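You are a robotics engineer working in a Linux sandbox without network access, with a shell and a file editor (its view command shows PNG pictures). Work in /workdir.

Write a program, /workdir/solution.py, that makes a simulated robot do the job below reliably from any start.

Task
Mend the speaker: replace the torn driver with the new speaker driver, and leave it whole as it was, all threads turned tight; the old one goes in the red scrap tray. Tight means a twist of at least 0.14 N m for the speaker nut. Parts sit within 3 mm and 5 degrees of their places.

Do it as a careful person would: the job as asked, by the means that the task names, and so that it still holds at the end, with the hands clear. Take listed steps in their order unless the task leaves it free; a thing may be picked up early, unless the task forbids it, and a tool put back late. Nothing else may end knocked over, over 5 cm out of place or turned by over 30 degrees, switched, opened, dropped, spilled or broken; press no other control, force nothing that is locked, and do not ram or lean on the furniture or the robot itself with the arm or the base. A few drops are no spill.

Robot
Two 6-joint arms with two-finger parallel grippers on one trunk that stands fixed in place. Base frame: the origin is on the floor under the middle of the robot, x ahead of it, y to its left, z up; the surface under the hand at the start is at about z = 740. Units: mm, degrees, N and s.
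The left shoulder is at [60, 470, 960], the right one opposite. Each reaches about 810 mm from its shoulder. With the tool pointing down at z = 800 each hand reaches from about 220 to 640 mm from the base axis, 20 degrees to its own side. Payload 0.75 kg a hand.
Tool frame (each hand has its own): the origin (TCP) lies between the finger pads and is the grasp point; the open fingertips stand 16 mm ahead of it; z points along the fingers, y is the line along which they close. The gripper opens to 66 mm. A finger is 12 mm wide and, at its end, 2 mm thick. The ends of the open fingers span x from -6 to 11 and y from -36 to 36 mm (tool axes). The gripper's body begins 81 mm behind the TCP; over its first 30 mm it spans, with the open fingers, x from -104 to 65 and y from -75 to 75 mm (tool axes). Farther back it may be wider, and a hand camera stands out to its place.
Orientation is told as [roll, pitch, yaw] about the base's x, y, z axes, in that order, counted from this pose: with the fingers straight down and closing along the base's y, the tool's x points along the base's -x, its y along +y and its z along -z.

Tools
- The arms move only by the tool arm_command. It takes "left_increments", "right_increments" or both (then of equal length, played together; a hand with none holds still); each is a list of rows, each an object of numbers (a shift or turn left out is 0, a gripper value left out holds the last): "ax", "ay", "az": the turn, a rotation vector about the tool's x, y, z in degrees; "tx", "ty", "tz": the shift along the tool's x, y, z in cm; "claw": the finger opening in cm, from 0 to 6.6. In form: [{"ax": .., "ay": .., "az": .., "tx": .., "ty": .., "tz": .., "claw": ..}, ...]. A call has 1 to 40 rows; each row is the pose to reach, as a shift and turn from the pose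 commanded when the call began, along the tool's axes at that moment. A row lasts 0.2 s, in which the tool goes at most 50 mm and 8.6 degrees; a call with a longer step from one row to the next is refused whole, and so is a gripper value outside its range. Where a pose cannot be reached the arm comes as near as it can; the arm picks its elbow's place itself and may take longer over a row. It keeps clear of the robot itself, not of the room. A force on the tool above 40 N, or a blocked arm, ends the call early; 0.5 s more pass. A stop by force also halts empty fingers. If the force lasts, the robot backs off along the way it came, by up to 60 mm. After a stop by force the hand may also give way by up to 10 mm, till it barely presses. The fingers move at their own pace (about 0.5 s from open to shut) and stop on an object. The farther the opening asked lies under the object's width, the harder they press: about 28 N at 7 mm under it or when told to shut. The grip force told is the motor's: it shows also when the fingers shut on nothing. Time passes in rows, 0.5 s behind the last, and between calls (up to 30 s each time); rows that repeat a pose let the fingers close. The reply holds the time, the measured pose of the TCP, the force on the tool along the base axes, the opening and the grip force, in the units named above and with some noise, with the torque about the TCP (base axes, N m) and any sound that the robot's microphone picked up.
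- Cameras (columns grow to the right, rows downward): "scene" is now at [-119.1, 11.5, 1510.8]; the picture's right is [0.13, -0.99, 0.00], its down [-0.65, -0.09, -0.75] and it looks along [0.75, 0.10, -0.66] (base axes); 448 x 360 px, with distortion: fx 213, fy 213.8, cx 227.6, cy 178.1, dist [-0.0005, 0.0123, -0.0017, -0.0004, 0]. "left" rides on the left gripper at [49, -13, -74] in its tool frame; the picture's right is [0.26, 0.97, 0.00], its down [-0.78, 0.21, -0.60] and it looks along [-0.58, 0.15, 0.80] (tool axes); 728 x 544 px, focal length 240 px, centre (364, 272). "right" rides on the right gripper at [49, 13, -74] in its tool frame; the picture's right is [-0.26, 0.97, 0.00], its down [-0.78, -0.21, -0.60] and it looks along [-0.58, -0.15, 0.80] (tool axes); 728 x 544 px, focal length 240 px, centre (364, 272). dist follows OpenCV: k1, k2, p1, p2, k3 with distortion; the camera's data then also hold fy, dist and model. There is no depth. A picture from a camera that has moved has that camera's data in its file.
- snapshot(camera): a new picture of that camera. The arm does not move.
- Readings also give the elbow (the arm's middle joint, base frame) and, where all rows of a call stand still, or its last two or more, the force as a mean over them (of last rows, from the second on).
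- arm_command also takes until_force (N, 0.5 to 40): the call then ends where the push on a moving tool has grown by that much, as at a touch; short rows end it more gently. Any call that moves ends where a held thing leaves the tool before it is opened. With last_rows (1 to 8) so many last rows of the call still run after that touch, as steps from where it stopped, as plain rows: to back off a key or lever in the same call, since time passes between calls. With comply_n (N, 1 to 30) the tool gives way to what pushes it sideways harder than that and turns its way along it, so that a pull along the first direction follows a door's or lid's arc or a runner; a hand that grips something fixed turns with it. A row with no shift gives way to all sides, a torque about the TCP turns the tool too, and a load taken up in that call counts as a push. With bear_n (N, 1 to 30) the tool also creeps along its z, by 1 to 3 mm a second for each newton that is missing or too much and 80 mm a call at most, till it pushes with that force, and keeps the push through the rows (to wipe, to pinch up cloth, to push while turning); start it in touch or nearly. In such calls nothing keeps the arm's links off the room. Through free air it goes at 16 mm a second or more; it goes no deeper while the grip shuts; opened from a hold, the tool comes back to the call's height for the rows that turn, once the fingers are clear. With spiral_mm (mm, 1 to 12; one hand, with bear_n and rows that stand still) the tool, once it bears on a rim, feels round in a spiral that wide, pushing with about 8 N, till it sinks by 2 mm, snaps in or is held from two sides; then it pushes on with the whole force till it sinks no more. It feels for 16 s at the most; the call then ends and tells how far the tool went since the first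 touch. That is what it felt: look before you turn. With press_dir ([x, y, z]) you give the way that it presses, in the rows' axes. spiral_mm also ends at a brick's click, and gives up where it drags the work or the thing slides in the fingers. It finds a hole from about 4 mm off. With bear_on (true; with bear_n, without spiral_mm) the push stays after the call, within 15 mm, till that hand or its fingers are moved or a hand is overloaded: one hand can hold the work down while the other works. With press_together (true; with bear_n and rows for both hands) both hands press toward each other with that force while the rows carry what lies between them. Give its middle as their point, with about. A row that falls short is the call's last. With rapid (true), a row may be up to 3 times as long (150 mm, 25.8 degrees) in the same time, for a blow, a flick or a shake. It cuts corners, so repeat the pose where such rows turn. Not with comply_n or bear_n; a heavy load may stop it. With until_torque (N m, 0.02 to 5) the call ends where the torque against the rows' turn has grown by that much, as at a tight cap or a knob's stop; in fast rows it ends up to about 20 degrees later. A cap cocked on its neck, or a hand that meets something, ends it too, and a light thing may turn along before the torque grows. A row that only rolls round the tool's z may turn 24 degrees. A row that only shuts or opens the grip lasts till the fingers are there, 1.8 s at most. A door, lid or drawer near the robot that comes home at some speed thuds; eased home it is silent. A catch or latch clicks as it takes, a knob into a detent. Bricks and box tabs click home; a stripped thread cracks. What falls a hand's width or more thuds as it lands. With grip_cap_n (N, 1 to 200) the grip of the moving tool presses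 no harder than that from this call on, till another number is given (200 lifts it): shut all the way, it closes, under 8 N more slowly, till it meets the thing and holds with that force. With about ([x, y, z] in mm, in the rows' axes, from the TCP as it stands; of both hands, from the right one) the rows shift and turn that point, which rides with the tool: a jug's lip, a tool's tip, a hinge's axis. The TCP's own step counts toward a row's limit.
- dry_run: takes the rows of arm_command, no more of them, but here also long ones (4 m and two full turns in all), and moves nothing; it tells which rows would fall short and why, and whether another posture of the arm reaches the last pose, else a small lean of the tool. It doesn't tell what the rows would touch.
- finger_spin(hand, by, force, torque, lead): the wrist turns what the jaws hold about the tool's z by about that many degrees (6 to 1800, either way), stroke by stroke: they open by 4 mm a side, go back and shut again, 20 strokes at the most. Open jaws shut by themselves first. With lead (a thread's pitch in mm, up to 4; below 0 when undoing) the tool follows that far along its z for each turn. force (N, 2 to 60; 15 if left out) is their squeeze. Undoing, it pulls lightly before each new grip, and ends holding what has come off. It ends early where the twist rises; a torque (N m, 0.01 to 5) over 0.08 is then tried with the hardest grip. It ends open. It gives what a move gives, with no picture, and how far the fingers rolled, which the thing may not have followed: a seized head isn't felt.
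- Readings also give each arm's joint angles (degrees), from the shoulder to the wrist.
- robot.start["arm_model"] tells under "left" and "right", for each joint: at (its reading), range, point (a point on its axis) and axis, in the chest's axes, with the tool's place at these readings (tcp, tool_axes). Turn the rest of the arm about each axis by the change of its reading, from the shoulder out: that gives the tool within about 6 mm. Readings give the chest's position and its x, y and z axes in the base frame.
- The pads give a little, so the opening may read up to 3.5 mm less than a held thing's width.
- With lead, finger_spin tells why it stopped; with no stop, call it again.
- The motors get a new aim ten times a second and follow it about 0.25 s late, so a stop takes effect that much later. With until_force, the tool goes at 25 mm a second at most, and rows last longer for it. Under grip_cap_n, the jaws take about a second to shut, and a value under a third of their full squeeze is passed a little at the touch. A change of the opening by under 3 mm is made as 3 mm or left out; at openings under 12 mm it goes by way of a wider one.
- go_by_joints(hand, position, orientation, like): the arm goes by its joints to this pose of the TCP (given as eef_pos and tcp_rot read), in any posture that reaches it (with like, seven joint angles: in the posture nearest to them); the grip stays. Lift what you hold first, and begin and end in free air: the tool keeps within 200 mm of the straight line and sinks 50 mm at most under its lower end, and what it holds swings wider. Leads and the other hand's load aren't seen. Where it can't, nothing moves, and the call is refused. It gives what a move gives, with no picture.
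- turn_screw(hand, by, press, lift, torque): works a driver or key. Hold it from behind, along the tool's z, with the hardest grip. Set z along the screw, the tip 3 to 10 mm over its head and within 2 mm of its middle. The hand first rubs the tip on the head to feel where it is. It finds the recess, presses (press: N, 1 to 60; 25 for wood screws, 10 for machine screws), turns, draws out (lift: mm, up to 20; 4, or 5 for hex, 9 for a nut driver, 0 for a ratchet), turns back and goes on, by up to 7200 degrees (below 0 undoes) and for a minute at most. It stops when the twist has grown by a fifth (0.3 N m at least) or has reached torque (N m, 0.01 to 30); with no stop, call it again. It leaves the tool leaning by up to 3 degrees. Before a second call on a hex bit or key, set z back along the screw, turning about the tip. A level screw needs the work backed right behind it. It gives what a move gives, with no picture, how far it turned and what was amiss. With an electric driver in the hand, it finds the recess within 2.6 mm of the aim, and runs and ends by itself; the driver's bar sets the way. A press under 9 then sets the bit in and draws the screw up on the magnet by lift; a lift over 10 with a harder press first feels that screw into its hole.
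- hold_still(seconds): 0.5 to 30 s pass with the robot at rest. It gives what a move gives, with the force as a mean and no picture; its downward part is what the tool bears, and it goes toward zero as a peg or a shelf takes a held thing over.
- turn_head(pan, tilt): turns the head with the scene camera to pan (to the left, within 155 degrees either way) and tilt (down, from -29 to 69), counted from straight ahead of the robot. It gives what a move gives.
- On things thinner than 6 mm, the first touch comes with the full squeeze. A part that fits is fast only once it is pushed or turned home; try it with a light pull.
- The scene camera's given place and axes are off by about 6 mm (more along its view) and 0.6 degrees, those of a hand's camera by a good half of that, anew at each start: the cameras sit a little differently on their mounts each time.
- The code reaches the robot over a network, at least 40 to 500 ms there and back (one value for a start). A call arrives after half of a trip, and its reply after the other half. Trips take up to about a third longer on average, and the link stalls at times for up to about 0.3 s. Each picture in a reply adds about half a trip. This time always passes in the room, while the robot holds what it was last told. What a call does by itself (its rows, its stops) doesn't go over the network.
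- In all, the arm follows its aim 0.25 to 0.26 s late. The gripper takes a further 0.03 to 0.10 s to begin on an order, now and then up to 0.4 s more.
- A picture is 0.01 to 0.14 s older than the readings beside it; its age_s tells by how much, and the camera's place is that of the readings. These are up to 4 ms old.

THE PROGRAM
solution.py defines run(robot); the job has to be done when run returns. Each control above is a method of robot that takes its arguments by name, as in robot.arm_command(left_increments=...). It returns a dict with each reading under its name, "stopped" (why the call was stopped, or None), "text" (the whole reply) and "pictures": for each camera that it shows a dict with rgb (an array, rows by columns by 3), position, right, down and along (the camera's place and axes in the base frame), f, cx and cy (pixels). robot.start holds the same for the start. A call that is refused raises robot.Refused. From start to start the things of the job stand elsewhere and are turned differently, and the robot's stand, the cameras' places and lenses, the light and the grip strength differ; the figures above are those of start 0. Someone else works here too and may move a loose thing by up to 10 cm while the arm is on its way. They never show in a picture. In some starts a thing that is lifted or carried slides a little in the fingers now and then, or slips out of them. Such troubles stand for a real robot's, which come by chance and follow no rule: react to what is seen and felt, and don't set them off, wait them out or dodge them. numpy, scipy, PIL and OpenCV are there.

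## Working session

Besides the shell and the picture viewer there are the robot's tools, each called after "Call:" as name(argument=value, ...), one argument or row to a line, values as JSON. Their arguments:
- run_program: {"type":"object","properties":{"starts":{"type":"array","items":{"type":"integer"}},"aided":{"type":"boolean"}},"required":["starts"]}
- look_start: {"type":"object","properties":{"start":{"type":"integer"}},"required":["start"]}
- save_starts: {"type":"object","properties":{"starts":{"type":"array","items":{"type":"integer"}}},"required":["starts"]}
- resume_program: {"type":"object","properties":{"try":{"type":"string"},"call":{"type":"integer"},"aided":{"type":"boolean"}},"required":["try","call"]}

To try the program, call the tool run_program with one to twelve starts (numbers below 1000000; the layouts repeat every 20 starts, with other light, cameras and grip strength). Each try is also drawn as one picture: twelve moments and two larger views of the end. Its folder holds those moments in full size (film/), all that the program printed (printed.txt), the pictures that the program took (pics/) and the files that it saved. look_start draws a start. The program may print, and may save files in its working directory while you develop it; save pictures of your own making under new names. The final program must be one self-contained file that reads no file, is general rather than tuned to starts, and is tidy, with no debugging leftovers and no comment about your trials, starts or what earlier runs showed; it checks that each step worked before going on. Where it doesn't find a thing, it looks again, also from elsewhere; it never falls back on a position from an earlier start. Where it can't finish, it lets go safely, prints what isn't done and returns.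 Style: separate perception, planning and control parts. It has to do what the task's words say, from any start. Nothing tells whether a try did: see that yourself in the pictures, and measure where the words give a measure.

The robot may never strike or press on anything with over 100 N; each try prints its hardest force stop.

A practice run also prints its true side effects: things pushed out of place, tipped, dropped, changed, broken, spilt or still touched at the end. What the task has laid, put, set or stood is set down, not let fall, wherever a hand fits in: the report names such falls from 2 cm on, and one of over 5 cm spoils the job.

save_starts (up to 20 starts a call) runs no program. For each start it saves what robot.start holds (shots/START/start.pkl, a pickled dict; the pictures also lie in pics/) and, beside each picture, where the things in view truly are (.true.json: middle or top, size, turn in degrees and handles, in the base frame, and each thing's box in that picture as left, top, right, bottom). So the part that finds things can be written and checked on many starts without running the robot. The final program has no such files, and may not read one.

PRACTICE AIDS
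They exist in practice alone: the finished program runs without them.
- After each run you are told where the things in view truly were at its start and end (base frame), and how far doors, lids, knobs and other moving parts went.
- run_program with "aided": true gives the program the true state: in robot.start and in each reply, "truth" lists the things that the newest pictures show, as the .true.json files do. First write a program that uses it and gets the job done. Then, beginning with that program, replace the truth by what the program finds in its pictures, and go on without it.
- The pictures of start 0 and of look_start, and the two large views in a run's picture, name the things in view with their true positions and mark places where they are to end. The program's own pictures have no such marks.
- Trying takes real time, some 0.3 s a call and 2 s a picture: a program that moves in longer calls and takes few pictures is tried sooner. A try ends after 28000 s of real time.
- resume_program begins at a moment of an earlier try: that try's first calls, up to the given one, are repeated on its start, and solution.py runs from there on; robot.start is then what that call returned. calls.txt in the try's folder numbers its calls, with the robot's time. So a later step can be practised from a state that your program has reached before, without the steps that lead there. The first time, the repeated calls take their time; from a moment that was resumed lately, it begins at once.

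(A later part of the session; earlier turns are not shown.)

```bash
cd /workdir; cat src/48_repair.py
```

```text
# =============================================================================
# Control: the steps of the repair
# =============================================================================

STROKE = (-160.0, 160.0)        # the last joint's angles between which a nut is turned; rising undoes it
THREAD = 5.0                    # how far a nut rises till it is free
LEAD = 0.7                      # and how far with each stroke
LIGHT, HARD = 3.5, 22.0         # how far under a nut's width the fingers are told to go
NUDGES = [(0, 0), (0, 0), (1.5, 0), (-1.5, 0), (0, 1.5), (0, -1.5)]


class Repair(Mechanic):
    """Each step brings the speaker one stage on, checks that, and may be called again after a trouble."""

    def __init__(self, robot):
        super().__init__(robot)
        self.home = self.work = None

    def take_stock(self):
        kit = self.kit
        wanted = ((kit.speaker, BOARD), (kit.spare, BOARD), (kit.tray, TABLE))
        for hand in self.hands:
            self.park(hand)
        view = self.sight.overview()
        for thing, level in wanted:
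            self.sight.spot(view, thing, level)
        for thing, level in wanted[:2]:
            self.locate(thing, level)
        self.bench = Bench(view, kit)
        self.work = self.bench.work_place()

    def make_room(self):
        """Moves the new driver if it lies where the speaker is to be opened, or too far from there."""
        spare, blocked = self.kit.spare, work_footprints(self.kit, self.work)
        if spare.pose is None or touches(spare, blocked) or not can_take(self.kit, self.left, spare, spare.pose):
            plan = plan_handing(self.bench, self.hands, spare, self.left, (spare.pose or self.work).p[:2], blocked)
            if plan:
                self.shift(plan[0], spare, plan[1])
        if spare.pose is None or touches(spare, blocked):
            raise Trouble("the new driver is in the way")

    def carry_speaker(self, target):
        speaker = self.kit.speaker
        hand = next((hand for hand in self.hands if can_put(self.kit, hand, speaker, target)), None)
        if hand is None:
            raise Trouble("the speaker is out of reach")
        self.shift(hand, speaker, target)
        hand.move(hand.pose.raised(50))
        self.check(hand, speaker)

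    def bring_speaker(self):
        speaker = self.kit.speaker
        if speaker.pose:
            self.survey.face(speaker, self.work.yaw)
            self.home = self.home or speaker.pose
            self.make_room()
        self.carry_speaker(self.work)

    def return_speaker(self):
        self.carry_speaker(self.home)

    def set_aside(self, part, offset):
        """Puts a part on a free place, near one given in the speaker's frame."""
        self.hand_on(part, self.left, self.kit.speaker.pose.apply([*offset, 0])[:2])

    def remove_grille(self):
        if self.kit.grille.seated:
            self.pull_grille()
        if self.left.held:
            self.set_aside(self.kit.grille, (0, -110))

    def pull_grille(self):
        """The right hand holds the speaker down by its end, while the left pulls harder and harder."""
        kit, left, right = self.kit, self.left, self.right
        holding, pulling = tool_pose((-48, 0, 29), 0, 55), grip_pose(kit.grille, 0, -22)
        before = holding @ Pose((0, 0, -80))
        self.hover(left, kit.grille, pulling)
        self.cross(right, kit.speaker.pose @ tool_pose((-165, 0, 135), 0, 45), OPEN)
        self.check(right, kit.speaker)
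        right.move(kit.speaker.pose @ before)
        self.sight.look(right, kit.speaker, 0)
        right.settle(kit.speaker.pose @ before)
        try:
            right.reach(kit.speaker.pose @ holding, pace=10.0)
            right.grip(0)
            right.bear(-8.0)
            if abs(right.opening - kit.speaker.width) > 4:
                raise Trouble("the fingers did not get the speaker")
            self.close_on(left, kit.grille, pulling)
            start = left.pose
            for pull in np.arange(5.0, 34.0, 2.0):
                if -right.lift < min(pull + 2, 24) and right.force[2] < 28:
                    right.bear(max(right.lift - 6, -25))
                left.bear(pull, 2)
                if "pop" in left.text or left.pose.p[2] > start.p[2] + 9:
                    break
            else:
                self.let_go(left, kit.grille)
                raise Trouble("the grille did not come off")
            kit.set_seated(kit.grille, False)
            left.lift = kit.grille.weight
            left.glide(start.raised(52), 8.0)
        finally:
            right.bear(0.0)
            right.grip(OPEN)
            right.reach(kit.speaker.pose @ before, kit.speaker.pose @ before.shifted((-40, 0, 40)), pace=15.0)
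            self.survey.loosen(kit.speaker, 3.0)
        self.park(right)

    def pinch_nut(self, nut, squeeze):
        self.left.grip(nut.width - squeeze)
        if not -4 < self.left.opening - nut.width < 3:
            self.let_go(self.left, nut)
            raise Trouble("the fingers did not get the nut")

    def regrip(self, nut, angle, squeeze=LIGHT, rise=0.0):
        """Takes a new grip on a nut, with the last joint at this angle."""
        self.left.grip(nut.width + 11, rise)
        self.left.roll(angle)
        self.pinch_nut(nut, squeeze)

    def centre_on_nut(self, nut):
        """Lowers the fingers round a nut on its stud; two grips across each other bring it onto the wrist's axis."""
        hand = self.left
        self.hover(hand, nut, grip_pose(nut))
        hand.glide(self.kit.where(nut) @ grip_pose(nut), 4.0, 8)
        self.survey.swing(self.kit.speaker, self.kit.where(nut).p, 6.0)
        self.survey.loosen(self.kit.speaker, 2.0)
        self.pinch_nut(nut, LIGHT)
        self.regrip(nut, hand.q[5] - 90)

    def comes_up(self):
        """Tries with a light pull whether the gripped thing is free; if not, the hand eases off again."""
        start = self.left.pose
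        self.left.glide(start.raised(8), 4.0, 6)
        if self.left.pose.p[2] > start.p[2] + 4.5:
            return True
        self.left.glide(start, 4.0, 6)
        return False

    def undo_nut(self, nut):
        hand, height = self.left, grip_pose(nut).p[2]
        self.centre_on_nut(nut)
        self.pinch_nut(nut, HARD)
        hand.roll(hand.q[5] + 45, 8.0)
        for _ in range(12):
            self.regrip(nut, STROKE[0], rise=min(LEAD, THREAD - nut.proud))
            hand.roll(STROKE[1] - 20 * (nut.proud + LEAD >= THREAD))
            nut.proud = min(THREAD, nut.proud + LEAD)
            if nut.proud == THREAD:
                self.pinch_nut(nut, HARD)
                if self.comes_up():
                    hand.held, hand.hold = nut, tool_pose(UP * height).inverse()
                    return self.take_up(hand, 12.0)
        self.let_go(hand, nut)
        raise Trouble("a nut did not come free")

    def look_along(self, x):
        """Looks along the speaker with the left hand, from over this place on it."""
        self.travel(self.left, self.kit.speaker.pose @ tool_pose((x, 0, 150)))
        self.check(self.left, self.kit.speaker)

    def remove_nut(self, nut):
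        if nut.seated:
            self.undo_nut(nut)
        if self.left.held:
            self.look_along(nut.seat.p[0] / 2 - 55)
            self.set_aside(nut, (135, 30))

    def remove_plate(self):
        plate = self.kit.plate
        if plate.seated:
            self.pick(Carry(self.left, plate, grip_pose(plate), None))
        if self.left.held:
            self.set_aside(plate, (200, -60))

    def find_torn(self):
        kit, hand = self.kit, self.left
        for x, rise in ((-20, 130), (0, 110), (-40, 150), (20, 120)):
            self.travel(hand, kit.speaker.pose @ tool_pose((x, 0, rise)), OPEN)
            view = self.sight.view(hand)
            well = self.sight.observe(hand, view, kit.speaker) and self.sight.torn_well(hand, view)
            if well:
                return kit.set_well(well)
        raise Trouble("the torn driver was not found")

    def scrap_torn(self):
        kit, hand = self.kit, self.right
        if not hand.held:
            self.locate(kit.tray, TABLE)
        self.fetch(hand, kit.torn, kit.tray.pose.raised(TRAY_FLOOR))
        self.put(hand, kit.tray.pose.raised(TRAY_FLOOR))

    def align(self, part, rise):
        """Looks at the speaker and the held part together; returns the tool's pose with the part seated."""
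        kit, hand = self.kit, self.left

        def goal():
            return kit.speaker.pose @ part.seat.raised(part.proud) @ hand.hold.inverse()

        self.survey.loosen(kit.speaker, 1.0)
        for aside in (0,) if part.round else (70, -50, 0):
            spot = goal().raised(rise).shifted(kit.speaker.pose.R[:, 1] * aside)
            self.travel(hand, spot) if np.linalg.norm(spot.p - hand.pose.p) > 125 else hand.move(spot)
            view = self.sight.view(hand)
            self.sight.inspect(hand, view)
            self.sight.observe(hand, view, kit.speaker)
        return goal()

    def insert(self, part, stages):
        """Lowers the held part onto its seat; stages are the heights over it at which it may catch."""
        kit, hand = self.kit, self.left
        clear = max(stages[0] + 8, STUD_TOP + 8 - part.seat.p[2] - part.proud)
        for nudge in NUDGES:
            goal = self.align(part, clear).shifted([*nudge, 0])
            hand.settle(goal.raised(stages[0] + 6), 0.6)
            for stage, below in zip(stages, [*(np.array(stages[:-1]) - 7), -3]):
                hand.glide(goal.raised(below))
                note("STAGE", stage, goal.step_to(hand.pose).round(1), truth_now(self, part))  # DBG
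                if hand.pose.p[2] > goal.p[2] + stage - 2:
                    break
            else:
                return
            hand.glide(goal.raised(clear), 4.0)
        raise Trouble(f"the {part.name} did not go onto its seat")

    def fit(self, part, stages):
        """Takes a part from the board and lowers it into its place in the speaker."""
        self.fetch(self.left, part, self.kit.speaker.pose @ part.seat.raised(part.proud), True)
        self.insert(part, stages)

    def leave(self, part):
        self.kit.set_seated(part, True)
        self.survey.loosen(self.kit.speaker, 1.5)
        self.let_go(self.left, part)

    def confirm(self, part):
        """Looks how a part sits in the speaker."""
        hand = self.left
        for rise, back in ((30, 0), (55, -25)):
            self.travel(hand, (self.kit.where(part) @ grip_pose(part).shifted((back, 0, rise))), OPEN)
            view = self.sight.view(hand)
            error = self.sight.part_error(hand, view, part) if self.sight.observe(hand, view, self.kit.speaker) else None
            if error is not None:
                return error
        raise Trouble(f"the {part.name} does not show in its place")

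    def fit_spare(self):
        spare = self.kit.spare
        if not spare.seated:
            self.fit(spare, (DECK - DRIVER_SEAT, 6))
            self.leave(spare)
        self.confirm(spare)

    def fit_plate(self):
        plate = self.kit.plate
        if not plate.seated:
            self.fit(plate, (STUD_TOP - PLATE_SEAT, 6))
            self.leave(plate)
        self.confirm(plate)

    def fit_nut(self, nut):
        hand = self.left
        if not nut.seated:
            self.fit(nut, (STUD_TOP - NUT_SEAT - THREAD,))
            hand.bear(-2.0)
            hand.roll(STROKE[0])
            self.kit.set_seated(nut, True)
            hand.held = None
            hand.bear(0.0)
        else:
            self.centre_on_nut(nut)
        for _ in range(12):
            self.regrip(nut, STROKE[1], rise=-min(LEAD, nut.proud))
            free = hand.roll(STROKE[0], until_torque=0.07)
            nut.proud = max(0.0, nut.proud - LEAD)
            if not free:
                break
        self.regrip(nut, 100, HARD)
        for _ in range(14):
            hand.roll(hand.q[5] + hand.lag[5] - 2)
        self.survey.swing(self.kit.speaker, self.kit.where(nut).p, 6.0)
        self.let_go(hand, nut)
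        note("CONF", self.confirm(nut))  # DBG

    def fit_grille(self):
        grille, hand = self.kit.grille, self.left
        self.fit(grille, (33, 22, 10))
        for push in np.arange(4.0, 32.0, 3.0):
            hand.bear(-push, 2)
            note("PUSH", push, truth_now(self, grille))  # DBG
        hand.bear(0.0)
        self.leave(grille)
        self.confirm(grille)

    def stand_back(self):
        for hand in self.hands:
            self.park(hand)

    def recover(self, trouble):
        """Makes the hands and the notes on the things fit for another go at a step."""
        if isinstance(trouble, Slipped):
            hand, thing = trouble.hand, trouble.hand.held
            place = hand.pose @ hand.hold
            self.kit.set_seated(thing, False)
            self.survey.place(thing, Pose.level([*place.p[:2], BOARD], place.yaw), 30.0, hand)
            self.let_go(hand, thing)
            self.locate(thing)


def steps(repair):
    first, second = repair.kit.nuts
    return [("finding the speaker and the new driver", repair.take_stock),
            ("bringing the speaker within reach of both hands", repair.bring_speaker),
            ("taking the grille off", repair.remove_grille),
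            ("taking the first nut off", lambda: repair.remove_nut(first)),
            ("taking the second nut off", lambda: repair.remove_nut(second)),
            ("taking the clamp plate off", repair.remove_plate),
            ("finding the torn driver", repair.find_torn),
            ("putting the torn driver in the scrap tray", repair.scrap_torn),
            ("fitting the new driver", repair.fit_spare),
            ("fitting the clamp plate", repair.fit_plate),
            ("screwing the first nut tight", lambda: repair.fit_nut(first)),
            ("screwing the second nut tight", lambda: repair.fit_nut(second)),
            ("pressing the grille on", repair.fit_grille),
            ("putting the speaker back", repair.return_speaker),
            ("drawing the hands back", repair.stand_back)]


def attempt(repair, step, tries=5):
    """Does a step, again after each trouble; returns the last trouble if it never worked."""
    trouble = None
    for _ in range(tries):
        try:
            if trouble:
                repair.recover(trouble)
            step()
            return None
        except (Trouble, repair.robot.Refused) as caught:
            trouble = caught
            note("TROUBLE", caught)  # DBG
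    return trouble


def run(robot):
    robot = Counted(robot)  # DBG
    repair = Repair(robot)
    first, repair = restore(robot, repair)  # DBG
    todo = steps(repair)
    for index, (name, step) in enumerate(todo):
        if not checkpoint(index, first, name, repair):  # DBG
            continue  # DBG
        trouble = attempt(repair, step)
        if trouble:
            print(f"Stopped, as {trouble}. Not done: " + "; ".join(name for name, _ in todo[index:]) + ".")
            return
    print("The speaker is mended and the torn driver lies in the scrap tray.")
```

```bash
cd /workdir; cat src/10_geometry.py src/20_camera.py
```

```text
"""Mend the speaker: open it, swap the torn driver for the new one and close it again.

Units are mm, degrees, N and s; places are in the robot's base frame.
"""
import cv2
import numpy as np
from scipy.optimize import least_squares
from scipy.spatial import ConvexHull
from scipy.spatial.transform import Rotation

# =============================================================================
# Geometry
# =============================================================================

UP = np.array([0.0, 0.0, 1.0])
TOOL_DOWN = np.diag([-1.0, 1.0, -1.0])


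class Trouble(Exception):
    """A step did not work."""


class Slipped(Trouble):
    """The thing in a hand has left the fingers."""

    def __init__(self, message, hand):
        super().__init__(message)
        self.hand = hand


def unit(v):
    v = np.asarray(v, float)
    return v / np.maximum(np.linalg.norm(v, axis=-1, keepdims=True), 1e-12)


def turn(vector):
    """Rotation matrix of a rotation vector in degrees."""
    return cv2.Rodrigues(np.radians(np.asarray(vector, float)))[0]


def turn_vector(matrix):
    return Rotation.from_matrix(matrix).as_rotvec(degrees=True)


def wrap(angle, period=360.0):
    return (angle + period / 2) % period - period / 2


class Pose:
    """A rigid placement: position p and axes R (as columns)."""

    def __init__(self, p=(0, 0, 0), R=None):
        self.p = np.array(p, float)
        self.R = np.eye(3) if R is None else np.array(R, float)

    @staticmethod
    def level(p, yaw=0.0):
        return Pose(p, turn(UP * yaw))

    @property
    def yaw(self):
        return float(np.degrees(np.arctan2(self.R[1, 0], self.R[0, 0])))

    @property
    def tilt(self):
        return float(np.degrees(np.arccos(min(1.0, abs(self.R[2, 2])))))

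    def __matmul__(self, other):
        return Pose(self.p + self.R @ other.p, self.R @ other.R)

    def inverse(self):
        return Pose(-self.R.T @ self.p, self.R.T)

    def apply(self, points):
        return np.asarray(points, float) @ self.R.T + self.p

    def local(self, points):
        return (np.asarray(points, float) - self.p) @ self.R

    def shifted(self, by):
        return Pose(self.p + by, self.R)

    def raised(self, by):
        return self.shifted(UP * by)

    def spun(self, by):
        return Pose(self.p, turn(UP * by) @ self.R)

    def moved(self, step):
        """Shifted by step[:3] and turned about its own origin by step[3:], in the outer axes."""
        return Pose(self.p + step[:3], turn(step[3:]) @ self.R)

    def step_to(self, other):
        return np.r_[other.p - self.p, turn_vector(other.R @ self.R.T)]


def tool_pose(p, yaw=0.0, lean=0.0):
    """Fingers down, turned by yaw; lean swings them forward, away from the camera's side."""
    return Pose(p, turn(UP * yaw) @ turn([0, -lean, 0]) @ TOOL_DOWN)


class Solid:
    """A convex body, used to tell what it hides from a camera and what comes near it."""

    def __init__(self, corners, margin=0.0):
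        self.planes = ConvexHull(np.asarray(corners, float)).equations - [0, 0, 0, margin]

    @staticmethod
    def box(half_x, half_y, bottom, top, margin=0.0):
        return Solid([(x, y, z) for x in (-half_x, half_x) for y in (-half_y, half_y)
                      for z in (bottom, top)], margin)

    @staticmethod
    def drum(radius, bottom, top, margin=0.0):
        angles = np.radians(np.arange(0, 360, 30))
        return Solid([(radius * np.cos(a), radius * np.sin(a), z) for a in angles
                      for z in (bottom, top)], margin)

    def gaps(self, pose, points):
        """About how far these points lie outside the body."""
        return (pose.local(points) @ self.planes[:, :3].T + self.planes[:, 3]).max(axis=-1)

    def hides(self, pose, eye, points):
        eye, points = pose.local(eye), pose.local(points)
        start = self.planes[:, :3] @ eye + self.planes[:, 3]
        rate = (points - eye) @ self.planes[:, :3].T
        rate[np.abs(rate) < 1e-9] = 1e-9
        crossing = -start / rate
        enter = np.where(rate < 0, crossing, 0.0).max(axis=1)
        leave = np.where(rate > 0, crossing, 1.0).min(axis=1)
        return np.maximum(enter, 0.0) < np.minimum(leave, 1.0)


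class Chain:
    """Kinematics of one arm, from the model that the robot tells."""

    JOINTS = [0, 1, 3, 4, 5, 6]

    def __init__(self, start, side):
        model = start["arm_model"][side]
        chest = Pose(start["chest position"], np.array(start["chest axes"], float).T)
        self.rest = np.array(model["at"], float)[self.JOINTS]
        self.limits = np.array(model["range"], float)[self.JOINTS]
        self.points = chest.apply(np.array(model["point"])[self.JOINTS])
        self.axes = unit(np.array(model["axis"])[self.JOINTS] @ chest.R.T)
        u, _, v = np.linalg.svd(chest.R @ np.array(model["tool_axes"]).T)
        self.tool = Pose(chest.apply(model["tcp"]), u @ v)
        self.shoulder = self.points[1]

    def forward(self, q):
        """The tool's pose and how it changes (mm, degrees) per degree of each joint."""
        R, p = np.eye(3), np.zeros(3)
        points, axes = np.zeros((6, 3)), np.zeros((6, 3))
        for i in range(6):
            points[i], axes[i] = R @ self.points[i] + p, R @ self.axes[i]
            R = R @ turn(self.axes[i] * (q[i] - self.rest[i]))
            p = points[i] - R @ self.points[i]
        tool = Pose(p, R) @ self.tool
        return tool, np.vstack([np.radians(np.cross(axes, tool.p - points).T), axes.T])

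    def pose(self, q):
        return self.forward(q)[0]

    def solve(self, pose, seed):
        """Joint angles near the seed for this pose, or None if there are none."""
        q = np.array(seed, float)
        for _ in range(40):
            tool, jacobian = self.forward(q)
            error = tool.step_to(pose)
            if np.abs(error).max() < 2e-3:
                return q
            step = np.linalg.solve(jacobian.T @ jacobian + 1e-4 * np.eye(6), jacobian.T @ error)
            q += step * min(1.0, 20.0 / np.abs(step).max())
        return None

    def wrist(self, pose):
        """The way from the shoulder to the wrist with the tool in this pose."""
        return pose.p - pose.R[:, 2] * np.linalg.norm(self.tool.p - self.points[4]) - self.shoulder

    def posture(self, pose):
        """The elbow-up posture for this pose, or None if it is out of reach."""
        wrist = self.wrist(pose)
        heading = np.degrees(np.arctan2(wrist[1], wrist[0])) * np.sign(self.axes[0, 2])
        seed = np.array([heading, 20.0, 85.0, 0.0, 70.0, 0.0])
        twist = turn_vector(self.pose(seed).R.T @ pose.R)[2]
        seed[5] = twist * np.sign(self.axes[5] @ self.tool.R[:, 2])
        q = self.solve(pose, seed)
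        if q is not None:
            q[[3, 5]] = wrap(q[[3, 5]])
        return q

    def slack(self, q):
        """Degrees that this posture keeps from the nearest joint limit."""
        if q is None:
            return -np.inf
        return float(min((q - self.limits[:, 0]).min(), (self.limits[:, 1] - q).min()))


# =============================================================================
# Perception: cameras
# =============================================================================

MIRROR = np.array([1.0, -1.0, 1.0])

# Edges of the +y finger in the tool's frame, y counted from half the opening:
# the two ends, a point in the material beside the edge, and the number of samples.
FINGER_EDGES = [
    ((-3.24, 0.64, 9.11), (-21.98, 5.81, -43.19), (3.4, 1.7, -2.9), 16),
    ((6.03, 0.02, 15.89), (0.87, -0.05, 15.76), (3.4, 1.7, -2.9), 4),
    ((8.57, 2.65, 16.30), (18.02, 21.73, -29.45), (3.4, 1.7, -2.9), 16),
    ((14.51, 7.67, -55.75), (1.51, 7.38, -55.85), (1.3, 6.9, -61.9), 6),
    ((9.95, 6.36, -40.62), (7.48, 4.26, -25.70), (21.7, 19.6, -39.0), 8),
    ((15.13, 7.25, -48.15), (10.06, 6.58, -42.74), (21.7, 19.6, -39.0), 4),
    ((-18.02, 7.67, -65.13), (-18.11, 7.61, -59.15), (1.3, 6.9, -61.9), 4),
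]
FINGER_PARTS = [
    [(-1, 0, 16), (8.5, 0, 16), (-1, 2.6, 16), (8.5, 2.6, 16), (-23, 6, -45), (15, 6, -45),
     (19, 23, -31), (-23, 27, -45)],
    [(19, 20, -29), (29, 30, -42), (29, 30, -56), (22, 8, -48), (22, 8, -70), (-23, 6, -43),
     (-23, 6, -80), (-23, 60, -80), (27, 60, -70), (27, 60, -45)],
]


def sample(image, pixels):
    pixels = np.asarray(pixels, np.float32)
    return cv2.remap(image, pixels[..., 0], pixels[..., 1], cv2.INTER_LINEAR, borderMode=cv2.BORDER_REPLICATE)


def peaks(profiles, places):
    """Where each row of profiles is highest, between its samples, and how high."""
    best = np.clip(profiles.argmax(axis=1), 1, len(places) - 2)
    before, top, after = (profiles[np.arange(len(best)), best + k] for k in (-1, 0, 1))
    part = np.clip(0.5 * (before - after) / np.minimum(before - 2 * top + after, -1e-9), -1, 1)
    return places[best] + part * (places[1] - places[0]), top


class Lens:
    """A pinhole camera; its frame has x to the right, y down and z along the view."""

    def __init__(self, picture):
        self.f, self.centre = float(picture["f"]), np.array([picture["cx"], picture["cy"]], float)
        self.size = np.array(picture["rgb"].shape[1::-1])

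    def project(self, camera, points):
        seen = camera.local(points)
        return seen[..., :2] / np.maximum(seen[..., 2:], 1.0) * self.f + self.centre

    def rays(self, camera, pixels):
        flat = (np.asarray(pixels, float) - self.centre) / self.f
        return np.concatenate([flat, np.ones_like(flat[..., :1])], axis=-1) @ camera.R.T

    def on_level(self, camera, pixels, height):
        rays = self.rays(camera, pixels)
        return camera.p + rays * (height - camera.p[2]) / np.minimum(rays[..., 2:], -1e-3)

    def inside(self, pixels, margin=4):
        return ((pixels > margin) & (pixels < self.size - 1 - margin)).all(axis=-1)


def told_pose(picture):
    """The camera's pose as the robot tells it with a picture."""
    u, _, v = np.linalg.svd(np.c_[picture["right"], picture["down"], picture["along"]])
    return Pose(picture["position"], u @ v)


def nominal_mount(side):
    """A hand camera's place in the tool's frame, as designed."""
    sign = -1 if side == "left" else 1
    along = unit([-0.577, -0.153 * sign, 0.8025])
    down = unit(np.cross(along, [-0.256 * sign, 0.9666, 0]))
    return Pose([48.7, 12.9 * sign, -73.8], np.c_[np.cross(down, along), down, along])


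def finger_samples(opening):
    """Points on both fingers' edges, the edges' directions and points in the material."""
    rows = [np.r_[np.add(a, share * np.subtract(b, a)), unit(np.subtract(b, a)), solid]
            for a, b, solid, count in FINGER_EDGES for share in np.linspace(0, 1, count)]
    rows = np.array(rows).reshape(-1, 3, 3) + np.array([[0, 1, 0], [0, 0, 0], [0, 1, 0]]) * opening / 2
    return np.vstack([rows, rows * MIRROR]).transpose(1, 0, 2)


def finger_solids(opening):
    return [Solid((np.array(part) + [0, opening / 2, 0]) * flip, 1.0)
            for part in FINGER_PARTS for flip in (1, MIRROR)]


def fit_mount(side, picture, opening):
    """Finds a hand camera's true place from the fingers in its picture; also the share of edges found."""
    lens, nominal = Lens(picture), nominal_mount(side)
    image = cv2.GaussianBlur(picture["rgb"].max(axis=2).astype(np.float32), (0, 0), 0.7)
    points, directions, solid = finger_samples(opening)
    spread = np.array([5, 5, 5, 0.5, 0.5, 0.5])
    change = np.zeros(6)
    for reach in (40, 25, 14, 8, 4):
        mount = nominal.moved(change)
        pixels = lens.project(mount, points)
        normals = unit(lens.project(mount, points + 0.01 * directions) - pixels)[:, ::-1] * [-1, 1]
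        normals *= np.sign(((pixels - lens.project(mount, solid)) * normals).sum(axis=1))[:, None]
        places = np.arange(-reach - 2, reach + 2.01, 0.5)
        profiles = sample(image, pixels[:, None] + places[:, None] * normals[:, None])
        shifts, steps = peaks((profiles[:, 4:] - profiles[:, :-4]) * (profiles[:, :-4] < 110), places[2:-2])
        found = (steps > 14) & lens.inside(pixels)
        targets = pixels + shifts[:, None] * normals

        def misses(x):
            gaps = ((lens.project(nominal.moved(x), points) - targets) * normals).sum(axis=1)
            return np.r_[gaps[found], 0.5 * x / spread]

        change = least_squares(misses, change, loss="cauchy", f_scale=max(reach / 4, 0.5)).x
    return nominal.moved(change), float((np.abs(misses(change)[:-6]) < 1.0).sum() / len(points))
```

```bash
cd /workdir; cat src/22_parts.py src/23_kit.py src/24_fit.py
```

```text
# =============================================================================
# Perception: what the parts look like
# =============================================================================

TABLE, BOARD = 740.0, 750.0
TRAY_FLOOR = 4.0
SEAM = 46.0              # heights over the speaker's foot: where the grille meets the body,
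DECK = 51.0              # the deck with the wells,
PLATE_SEAT = 61.0        # the underside of the clamp plate,
NUT_SEAT = 70.0          # its top,
STUD_TOP = 79.0          # and the tips of the studs
GRILLE_HEIGHT, PLATE_HEIGHT, DRIVER_HEIGHT, NUT_HEIGHT = 42.0, 9.0, 26.0, 12.0
DRIVER_SEAT = PLATE_SEAT - DRIVER_HEIGHT
WELL_X, STUD_X = 27.0, 70.0

SOLID, DARK, TEAL, BRIGHT, BRASS, BROWN, RED = range(7)


class Outline:
    """Points on a part's edges, in its own frame (origin under its middle, x along it).

    Each edge parts a high from a low region of one colour layer; high and low lead from the
    edge into them, at most by depth. An edge counts only where its wall faces the camera.
    """

    FIELDS = ("points", "tangents", "high", "low", "wall", "depth", "layer")

    def __init__(self, *fields):
        for name, values in zip(self.FIELDS, fields):
            setattr(self, name, values)

    def __add__(self, other):
        return Outline(*(np.concatenate([getattr(self, n), getattr(other, n)]) for n in self.FIELDS))

    def __getitem__(self, chosen):
        return Outline(*(getattr(self, n)[chosen] for n in self.FIELDS))

    def __len__(self):
        return len(self.points)

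    def at(self, x, z):
        moved = self[:]
        moved.points = self.points + [x, 0, z]
        return moved

    def faces(self, eye):
        """Which edges show from these eye positions, given in the part's frame."""
        towards = unit(np.asarray(eye)[..., None, :] - self.points)
        from_above = (towards[..., 2] > 0.12) | (self.high[:, 2] != 0)
        return from_above & (((towards * self.wall).sum(axis=-1) > 0.06) | ~self.wall.any(axis=1))


def edge(kind, layer, z, radius, half_x=None, half_y=None, depth=8.0):
    """A level edge round a circle or a rounded rectangle.

    Kinds: "face" bounds a top, "hole" an opening in it, "far" a top where it stands out against
    the background, "foot" and "brim" the lower and upper end of a wall's colour.
    """
    straight = np.array([(half_x or radius) - radius, (half_y or radius) - radius])
    per_corner = int(np.clip(radius / 2, 3, 9))
    points, normals = [], []
    for quarter, corner in enumerate(([1, 1], [-1, 1], [-1, -1], [1, -1])):
        for angle in np.radians(90 * (quarter + (np.arange(per_corner) + 0.5) / per_corner)):
            normals.append([np.cos(angle), np.sin(angle)])
            points.append(straight * corner + radius * np.array(normals[-1]))
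    for axis, spacing in ((0, 3.0), (1, 7.0)):
        length = straight[1 - axis]
        for sign in (1, -1):
            for along in np.linspace(-length, length, int(2 * length / spacing)):
                normals.append(np.roll([sign, 0], axis))
                points.append(np.roll([sign * (straight[axis] + radius), along], axis))
    count = len(points)
    out, up = np.c_[normals, np.zeros(count)], np.tile(UP, (count, 1))
    high, low, wall = {"face": (-out, out, 0 * out), "hole": (out, -out, 0 * out), "far": (-out, out, -out),
                       "foot": (up, out, out), "brim": (-up, up, out)}[kind]
    return Outline(np.c_[points, np.full(count, z)], np.cross(UP, out), high, low, wall,
                   np.full(count, depth), np.full(count, layer))


def ends(outline):
    return outline[np.abs(outline.tangents[:, 1]) > 0.5]


def sides(outline):
    return outline[np.abs(outline.tangents[:, 1]) <= 0.5]


CASE = (6.0, 90.0, 27.8)
GRILLE = edge("far", DARK, GRILLE_HEIGHT - 1, *CASE, depth=20) + edge("foot", DARK, 0, *CASE, depth=20)
PLATE_TOP = (edge("face", BRIGHT, PLATE_HEIGHT, 5.8, 83.0, 23.0)
             + edge("hole", BRIGHT, PLATE_HEIGHT, 15.8, depth=5).at(WELL_X, 0)
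             + edge("hole", BRIGHT, PLATE_HEIGHT, 15.8, depth=5).at(-WELL_X, 0))
PLATE = PLATE_TOP + edge("far", SOLID, PLATE_HEIGHT, 5.8, 83.0, 23.0) + edge("foot", SOLID, 0, 5.8, 83.0, 23.0)
NUT = (edge("far", BRASS, NUT_HEIGHT - 0.5, 11.0, depth=6) + edge("foot", BRASS, 0.8, 11.0, depth=6)
       + edge("hole", BRIGHT, NUT_HEIGHT - 1.0, 3.0, depth=3))
CONE = edge("hole", BRIGHT, DRIVER_HEIGHT - 0.8, 16.2, depth=2) + edge("face", BRIGHT, DRIVER_HEIGHT - 1.9, 5.1, depth=4)
DRIVER = CONE + edge("far", SOLID, DRIVER_HEIGHT - 0.6, 20.0, depth=10)
TORN_TOP = edge("hole", BROWN, DRIVER_HEIGHT - 0.8, 16.2, depth=2) + edge("far", BROWN, DRIVER_HEIGHT - 0.4, 20.0, depth=2)
TORN = TORN_TOP + edge("foot", BROWN, 16.3, 20.0, depth=2)
TRAY = edge("far", RED, 20.0, 8.0, 45.0, 50.0, depth=20) + edge("foot", RED, 0, 8.0, 45.0, 50.0, depth=15)

FOOT = edge("foot", TEAL, 0, *CASE, depth=20)
CLOSED = FOOT + edge("brim", TEAL, SEAM, *CASE, depth=20) + edge("far", DARK, SEAM + GRILLE_HEIGHT - 1, *CASE, depth=20)
NEAR_END = ends(edge("brim", TEAL, SEAM, 4.0, 87.3, 25.0, depth=6))
PLATED = FOOT + NEAR_END + PLATE_TOP.at(0, PLATE_SEAT)
BARE = (FOOT + NEAR_END + sides(edge("far", DARK, SEAM, 6.0, 89.5, 27.3, depth=20))
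        + ends(edge("far", DARK, DECK - 0.7, 4.0, 87.3, 25.0, depth=20)))
WELL = edge("face", TEAL, DECK - 0.5, 14.2, depth=6)


class Thing:
    """A thing of the job: its looks, its size, how it is gripped and where it is."""

    def __init__(self, name, outline, size, tip_z=0.0, weight=0.0, seat=None):
        self.name, self.outline, self.weight = name, outline, weight
        self.tip_z = tip_z                          # how far over its foot the fingertips hold it
        self.half, self.height = np.array(size[:2]) / 2, size[2]
        self.width, self.round = size[1], size[0] == size[1]
        self.solid = (Solid.drum(self.half[0], 0, self.height, 1.0) if self.round
                      else Solid.box(*self.half, 0, self.height, 1.0))
        self.pose = None                            # where it stands; None while it is unseen, held or seated
        self.seat = seat and Pose(seat)             # its place in the speaker's frame
        self.seated = seat is not None
        self.proud = 0.0                            # how far over that place it stands


class Kit:
    """The things of the job, and which of them sit in the speaker."""

    def __init__(self):
        self.speaker = Thing("speaker", CLOSED, (180, 56, SEAM + GRILLE_HEIGHT), 33.0, 7.5)
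        self.grille = Thing("grille", GRILLE, (180, 56, GRILLE_HEIGHT), 10.0, 1.0, (0, 0, SEAM))
        self.plate = Thing("clamp plate", PLATE, (166, 46, PLATE_HEIGHT), 1.5, 0.5, (0, 0, PLATE_SEAT))
        self.nuts = [Thing("nut", NUT, (22, 22, NUT_HEIGHT), 2.0, 0.2, (x, 0, NUT_SEAT)) for x in (-STUD_X, STUD_X)]
        self.torn = Thing("torn driver", TORN, (40, 40, DRIVER_HEIGHT), 17.5, 0.5)
        self.spare = Thing("new driver", DRIVER, (40, 40, DRIVER_HEIGHT), 17.5, 0.5)
        self.tray = Thing("scrap tray", TRAY, (90, 100, 20.0))
        self.things = [self.speaker, self.grille, self.plate, *self.nuts, self.torn, self.spare, self.tray]

    def where(self, thing):
        return self.speaker.pose @ thing.seat.raised(thing.proud) if thing.seated else thing.pose

    def standing(self, *but):
        return [thing for thing in self.things if thing.pose is not None and thing not in but]

    def screens(self, *but):
        return [(thing.solid, thing.pose) for thing in self.standing(*but)]

    def set_well(self, x):
        """Notes which well holds the torn driver."""
        self.torn.seat = self.spare.seat = Pose((x, 0, DRIVER_SEAT))
        self.set_seated(self.torn, True)

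    def set_seated(self, thing, seated):
        """Notes that a part has gone into the speaker or come out, which changes the speaker's looks."""
        thing.seated, thing.pose = seated, None
        self.speaker.outline = CLOSED if self.grille.seated else PLATED if self.plate.seated else BARE
        if self.speaker.outline is BARE and self.torn.seat:
            x = self.torn.seat.p[0]
            well = (TORN_TOP.at(x, DRIVER_SEAT) if self.torn.seated
                    else CONE.at(x, DRIVER_SEAT) if self.spare.seated else WELL.at(x, 0))
            self.speaker.outline = BARE + CONE.at(-x, DRIVER_SEAT) + well


# =============================================================================
# Perception: finding a part in a picture
# =============================================================================

BOARD_COLOUR = np.array([120.0, 155.0, 134.0])


def ramp(values, low, high):
    return np.clip((values - low) / (high - low), 0, 1)


def board_colour(rgb):
    """The green board's colour in this picture, or None if too little of it shows."""
    pixels = rgb[::4, ::4].reshape(-1, 3) + 1.0
    u, v = np.log(pixels[:, 1] / pixels[:, 0]), np.log(pixels[:, 2] / pixels[:, 1])
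    green = pixels[(u - v > 0.2) & (u > 0.08) & (u < 0.7) & (v < 0.08) & (pixels[:, 1] > 45)]
    if len(green) < 120:
        return None
    return np.median(green / green[:, 1:2], axis=0) * np.percentile(green[:, 1], 65)


def colour_layers(rgb, board):
    """How much each pixel looks like each of the parts' materials."""
    level = np.log(rgb * (BOARD_COLOUR / board).astype(np.float32) + 4)
    u, v = level[..., 1] - level[..., 0], level[..., 2] - level[..., 1]
    lit = ramp(level.max(axis=2), 2.9, 3.4)
    solid = ramp(np.hypot(u - 0.25, v + 0.14), 0.08, 0.24)
    return np.dstack([
        solid,
        solid * ramp(-level[..., 1], -5.1, -4.85),
        ramp(u, 0.3, 0.6) * ramp(v, -0.17, -0.05) * lit,
        1.6 * level.mean(axis=2),
        ramp(-v, 0.3, 0.8) * ramp(u, -0.7, -0.5) * lit,
        ramp(-u, 0.1, 0.4) * ramp(-v, 0.1, 0.35) * lit,
        ramp(-u, 0.4, 0.8) * ramp(v, -0.45, -0.25) * lit]).astype(np.float32)


class View:
    """One picture, with the camera's pose and the solids that ride with the camera, posed in its frame."""

    def __init__(self, picture, camera, board, screens=()):
        self.lens, self.camera, self.screens = Lens(picture), camera, list(screens)
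        rgb = picture["rgb"]
        if "dist" in picture:
            given = np.array([[picture["f"], 0, picture["cx"]], [0, picture["fy"], picture["cy"]], [0, 0, 1]])
            wanted = np.array([[picture["f"], 0, picture["cx"]], [0, picture["f"], picture["cy"]], [0, 0, 1]])
            rgb = cv2.undistort(rgb, given, np.array(picture["dist"], float), None, wanted)
        self.rgb = cv2.GaussianBlur(rgb.astype(np.float32), (0, 0), 0.8)
        self.light = cv2.GaussianBlur(rgb.astype(np.float32) ** 2.2, (0, 0), 0.8)
        self.layers = colour_layers(self.rgb, board)

    def project(self, points):
        return self.lens.project(self.camera, points)

    def shows(self, points, screens=()):
        """Which of these points lie in the picture with nothing before them."""
        seen = self.lens.inside(self.project(points)) & (self.camera.local(points)[:, 2] > 15)
        for solid, pose in [(solid, self.camera @ pose) for solid, pose in self.screens] + list(screens):
            seen &= ~solid.hides(pose, self.camera.p, points)
        return seen

    def layer_at(self, points, layer):
        """A colour layer's values at these points; NaN outside the picture."""
        pixels = self.project(points)
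        index = np.clip(np.rint(pixels).astype(int), 0, self.lens.size - 1)
        return np.where(self.lens.inside(pixels, 0), self.layers[index[..., 1], index[..., 0], layer], np.nan)

    def clear(self, points):
        """A quick test for many points: does the sight to the table there pass the fingers?"""
        if not hasattr(self, "open_sight"):
            grid = np.dstack(np.meshgrid(*(np.arange(4, n + 8, 8) for n in self.lens.size)))
            far = 130 * self.lens.rays(Pose(), grid.reshape(-1, 2))
            hidden = [solid.hides(pose, np.zeros(3), far) for solid, pose in self.screens]
            self.open_sight = ~np.any(hidden + [np.zeros(len(far), bool)], axis=0).reshape(grid.shape[:2])
        index = np.clip(self.project(points).astype(int), 0, self.lens.size - 1) // 8
        return self.open_sight[index[..., 1], index[..., 0]]


class Match:
    """An outline laid on a picture: its pose, how many edge points showed and which share of them fit.

    What the edges alone say about a step s from that pose: they cost s.weight.s - 2 pull.s.
    """

    def __init__(self, pose, count=0, share=0.0, weight=None, pull=None):
        self.pose, self.count, self.share, self.weight, self.pull = pose, count, share, weight, pull

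    @property
    def merit(self):
        return self.share * self.count / (self.count + 6)


def rough_scores(view, outline, pose, steps, reach):
    """How well the outline suits the colours when the pose is moved by each of the steps."""
    axes = Rotation.from_rotvec(steps[:, 3:], degrees=True).as_matrix() @ pose.R
    origins = pose.p + steps[:, :3]
    high, low = (np.einsum("kij,nj->kni", axes, points, optimize=True) + origins[:, None] for points in (
        outline.points + outline.high * np.minimum(outline.depth, reach)[:, None],
        outline.points + outline.low * reach))
    contrast = np.clip(view.layer_at(high, outline.layer) - view.layer_at(low, outline.layer), -1, 1)
    seen = outline.faces(np.einsum("kji,kj->ki", axes, view.camera.p - origins))
    seen &= np.isfinite(contrast) & view.clear(low)
    return np.where(seen, contrast, 0).sum(axis=1) / (seen.sum(axis=1) + 0.12 * len(outline))


def rough_poses(view, outline, pose, spread, keep=3):
    """The likeliest few poses within a covariance, by drawing many and breeding the best."""
    rng = np.random.default_rng(0)
    outline = outline[::max(1, len(outline) // 90)]
    values, vectors = np.linalg.eigh(spread)
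    root = vectors * np.sqrt(np.maximum(values, 0))
    size = np.abs(outline.points).max()
    effect = np.linalg.norm(root * np.repeat([1, np.radians(size)], 3)[:, None], axis=0) + 1e-9
    pixel = np.linalg.norm(pose.p - view.camera.p) / view.lens.f
    reach = float(np.clip(effect.max(), 2.0, max(min(outline.depth.max(), 12.0), 2 * pixel)))
    draws = rng.normal(size=(int(np.clip(300 * effect.max() / reach, 300, 6000)), 6)) * 1.4
    draws[0] = 0
    while True:
        scores = rough_scores(view, outline, pose, draws @ root.T, reach) - 0.004 * (draws ** 2).sum(axis=1)
        best = []
        for draw in draws[np.argsort(-scores)[:200]]:
            if all(np.abs((draw - other) * effect).max() > reach for other in best):
                best.append(draw)
        if reach <= max(2.0, 1.5 * pixel):
            return [pose.moved(root @ draw) for draw in best[:keep]]
        parents = np.repeat(best[:12], 70, axis=0)
        draws = np.vstack([best[:12], parents + rng.normal(size=parents.shape) * np.minimum(0.6 * reach / effect, 0.7)])
        reach *= 0.65


def edge_shifts(view, outline, pose, reach, screens):
    """Looks across each visible edge point: the points, their normals in the picture,
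    how far off the edge lies along these and whether there is one."""
    outline = outline[outline.faces(pose.local(view.camera.p))]
    outline = outline[view.shows(pose.apply(outline.points), screens)]
    if len(outline) == 0:
        return np.zeros((0, 3)), np.zeros((0, 2)), np.zeros(0), np.zeros(0, bool)
    pixels, along, inward, outward = (view.project(pose.apply(outline.points + 0.1 * way))
                                      for way in (0, outline.tangents, outline.high, outline.low))
    along = unit(along - pixels)
    normals = along[:, ::-1] * [-1, 1]
    normals *= np.sign(((outward - inward) * normals).sum(axis=1))[:, None]

    def across(image, places):
        spots = pixels[:, None] + places[..., None] * normals[:, None]
        return sum(sample(image, spots + k * along[:, None]) for k in (-1, 0, 1)) / 3

    places = np.arange(-reach - 2, reach + 2.01, 0.5)
    layers = np.concatenate([across(view.layers[..., k:k + 4].copy(), places) for k in (0, 4)], axis=2)
    profiles = layers[np.arange(len(outline)), :, outline.layer]
    falls = np.minimum(profiles[:, :-6] - profiles[:, 6:], 1.2) * (1 - 0.3 * (places[3:-3] / reach) ** 2)
    shifts, strength = peaks(falls, places[3:-3])
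    near = np.arange(-2.5, 2.6, 0.5)
    colours = across(view.light, shifts[:, None] + near)
    extra, _ = peaks(np.linalg.norm(colours[:, 4:] - colours[:, :-4], axis=2), near[2:-2])
    return pose.apply(outline.points), normals, shifts + extra, strength > 0.16


def refine(view, outline, pose, prior, spread, screens):
    """Draws a pose onto the edges in the picture."""
    stiffness = np.linalg.inv(spread + 1e-4 * np.eye(6))
    for reach in (7, 5, 3, 2.5, 2.5):
        points, normals, shifts, found = edge_shifts(view, outline, pose, reach, screens)
        if found.sum() < 6:
            return Match(pose)
        pixels = view.project(points)
        ways = list(np.eye(3)) + [np.radians(np.cross(axis, points - pose.p)) for axis in np.eye(3)]
        slopes = np.array([((view.project(points + 0.01 * way) - pixels) * normals).sum(axis=1) for way in ways]).T * 100
        trust = found * min(1.0, 40 / found.sum()) / 0.4 ** 2
        step = np.zeros(6)
        for scale in np.array([3.0, 1.5, 1.0, 1.0]) * reach / 5:
            weights = trust / (1 + ((slopes @ step - shifts) / scale) ** 2)
            weight, pull = slopes.T @ (slopes * weights[:, None]), slopes.T @ (weights * shifts)
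            step = np.linalg.solve(weight + stiffness, pull - stiffness @ prior.step_to(pose))
        pose = pose.moved(step)
    fitting = found & (np.abs(slopes @ step - shifts) < 1.0)
    return Match(pose, len(points), float(fitting.mean()), weight, pull - weight @ step)


def find(view, outline, pose, spread, screens=()):
    """The best match of an outline near a pose. The spread is a covariance of steps, or six
    standard deviations; screens are the solids, with their poses, that may hide some of it."""
    spread = np.diag(np.square(spread)) if np.ndim(spread) == 1 else spread
    matches = [refine(view, outline, start, pose, spread, screens)
               for start in [pose] + rough_poses(view, outline, pose, spread)]
    return max(matches, key=lambda match: match.merit)


def sweep(view, thing, centre, radius, screens, keep=5):
    """The likeliest few places for a thing that stands level with centre, within radius of it."""
    outline = thing.outline[::max(1, len(thing.outline) // 50)]
    reach = min(0.45 * thing.half[1], 13.0)
    line = np.arange(-radius, radius + 1, 1.2 * reach)
    shifts = np.array([(x, y, 0.0) for x in line for y in line if np.hypot(x, y) <= radius])
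    shifts = shifts[view.shows(centre.p + shifts + UP * thing.height, screens)]
    yaws = [0.0] if thing.round else np.arange(-90.0, 90.0, 10.0)
    steps = np.array([np.r_[shift, 0, 0, yaw] for yaw in yaws for shift in shifts]).reshape(-1, 6)
    scores = np.concatenate([rough_scores(view, outline, centre, steps[k:k + 3000], reach)
                             for k in range(0, len(steps), 3000)] or [[]])
    best = []
    for step in steps[np.argsort(-scores)[:400]]:
        if all(np.linalg.norm(step[:2] - other[:2]) > 1.5 * thing.half[1] for other in best):
            best.append(step)
    return [centre.moved(step) for step in best[:keep]]
```

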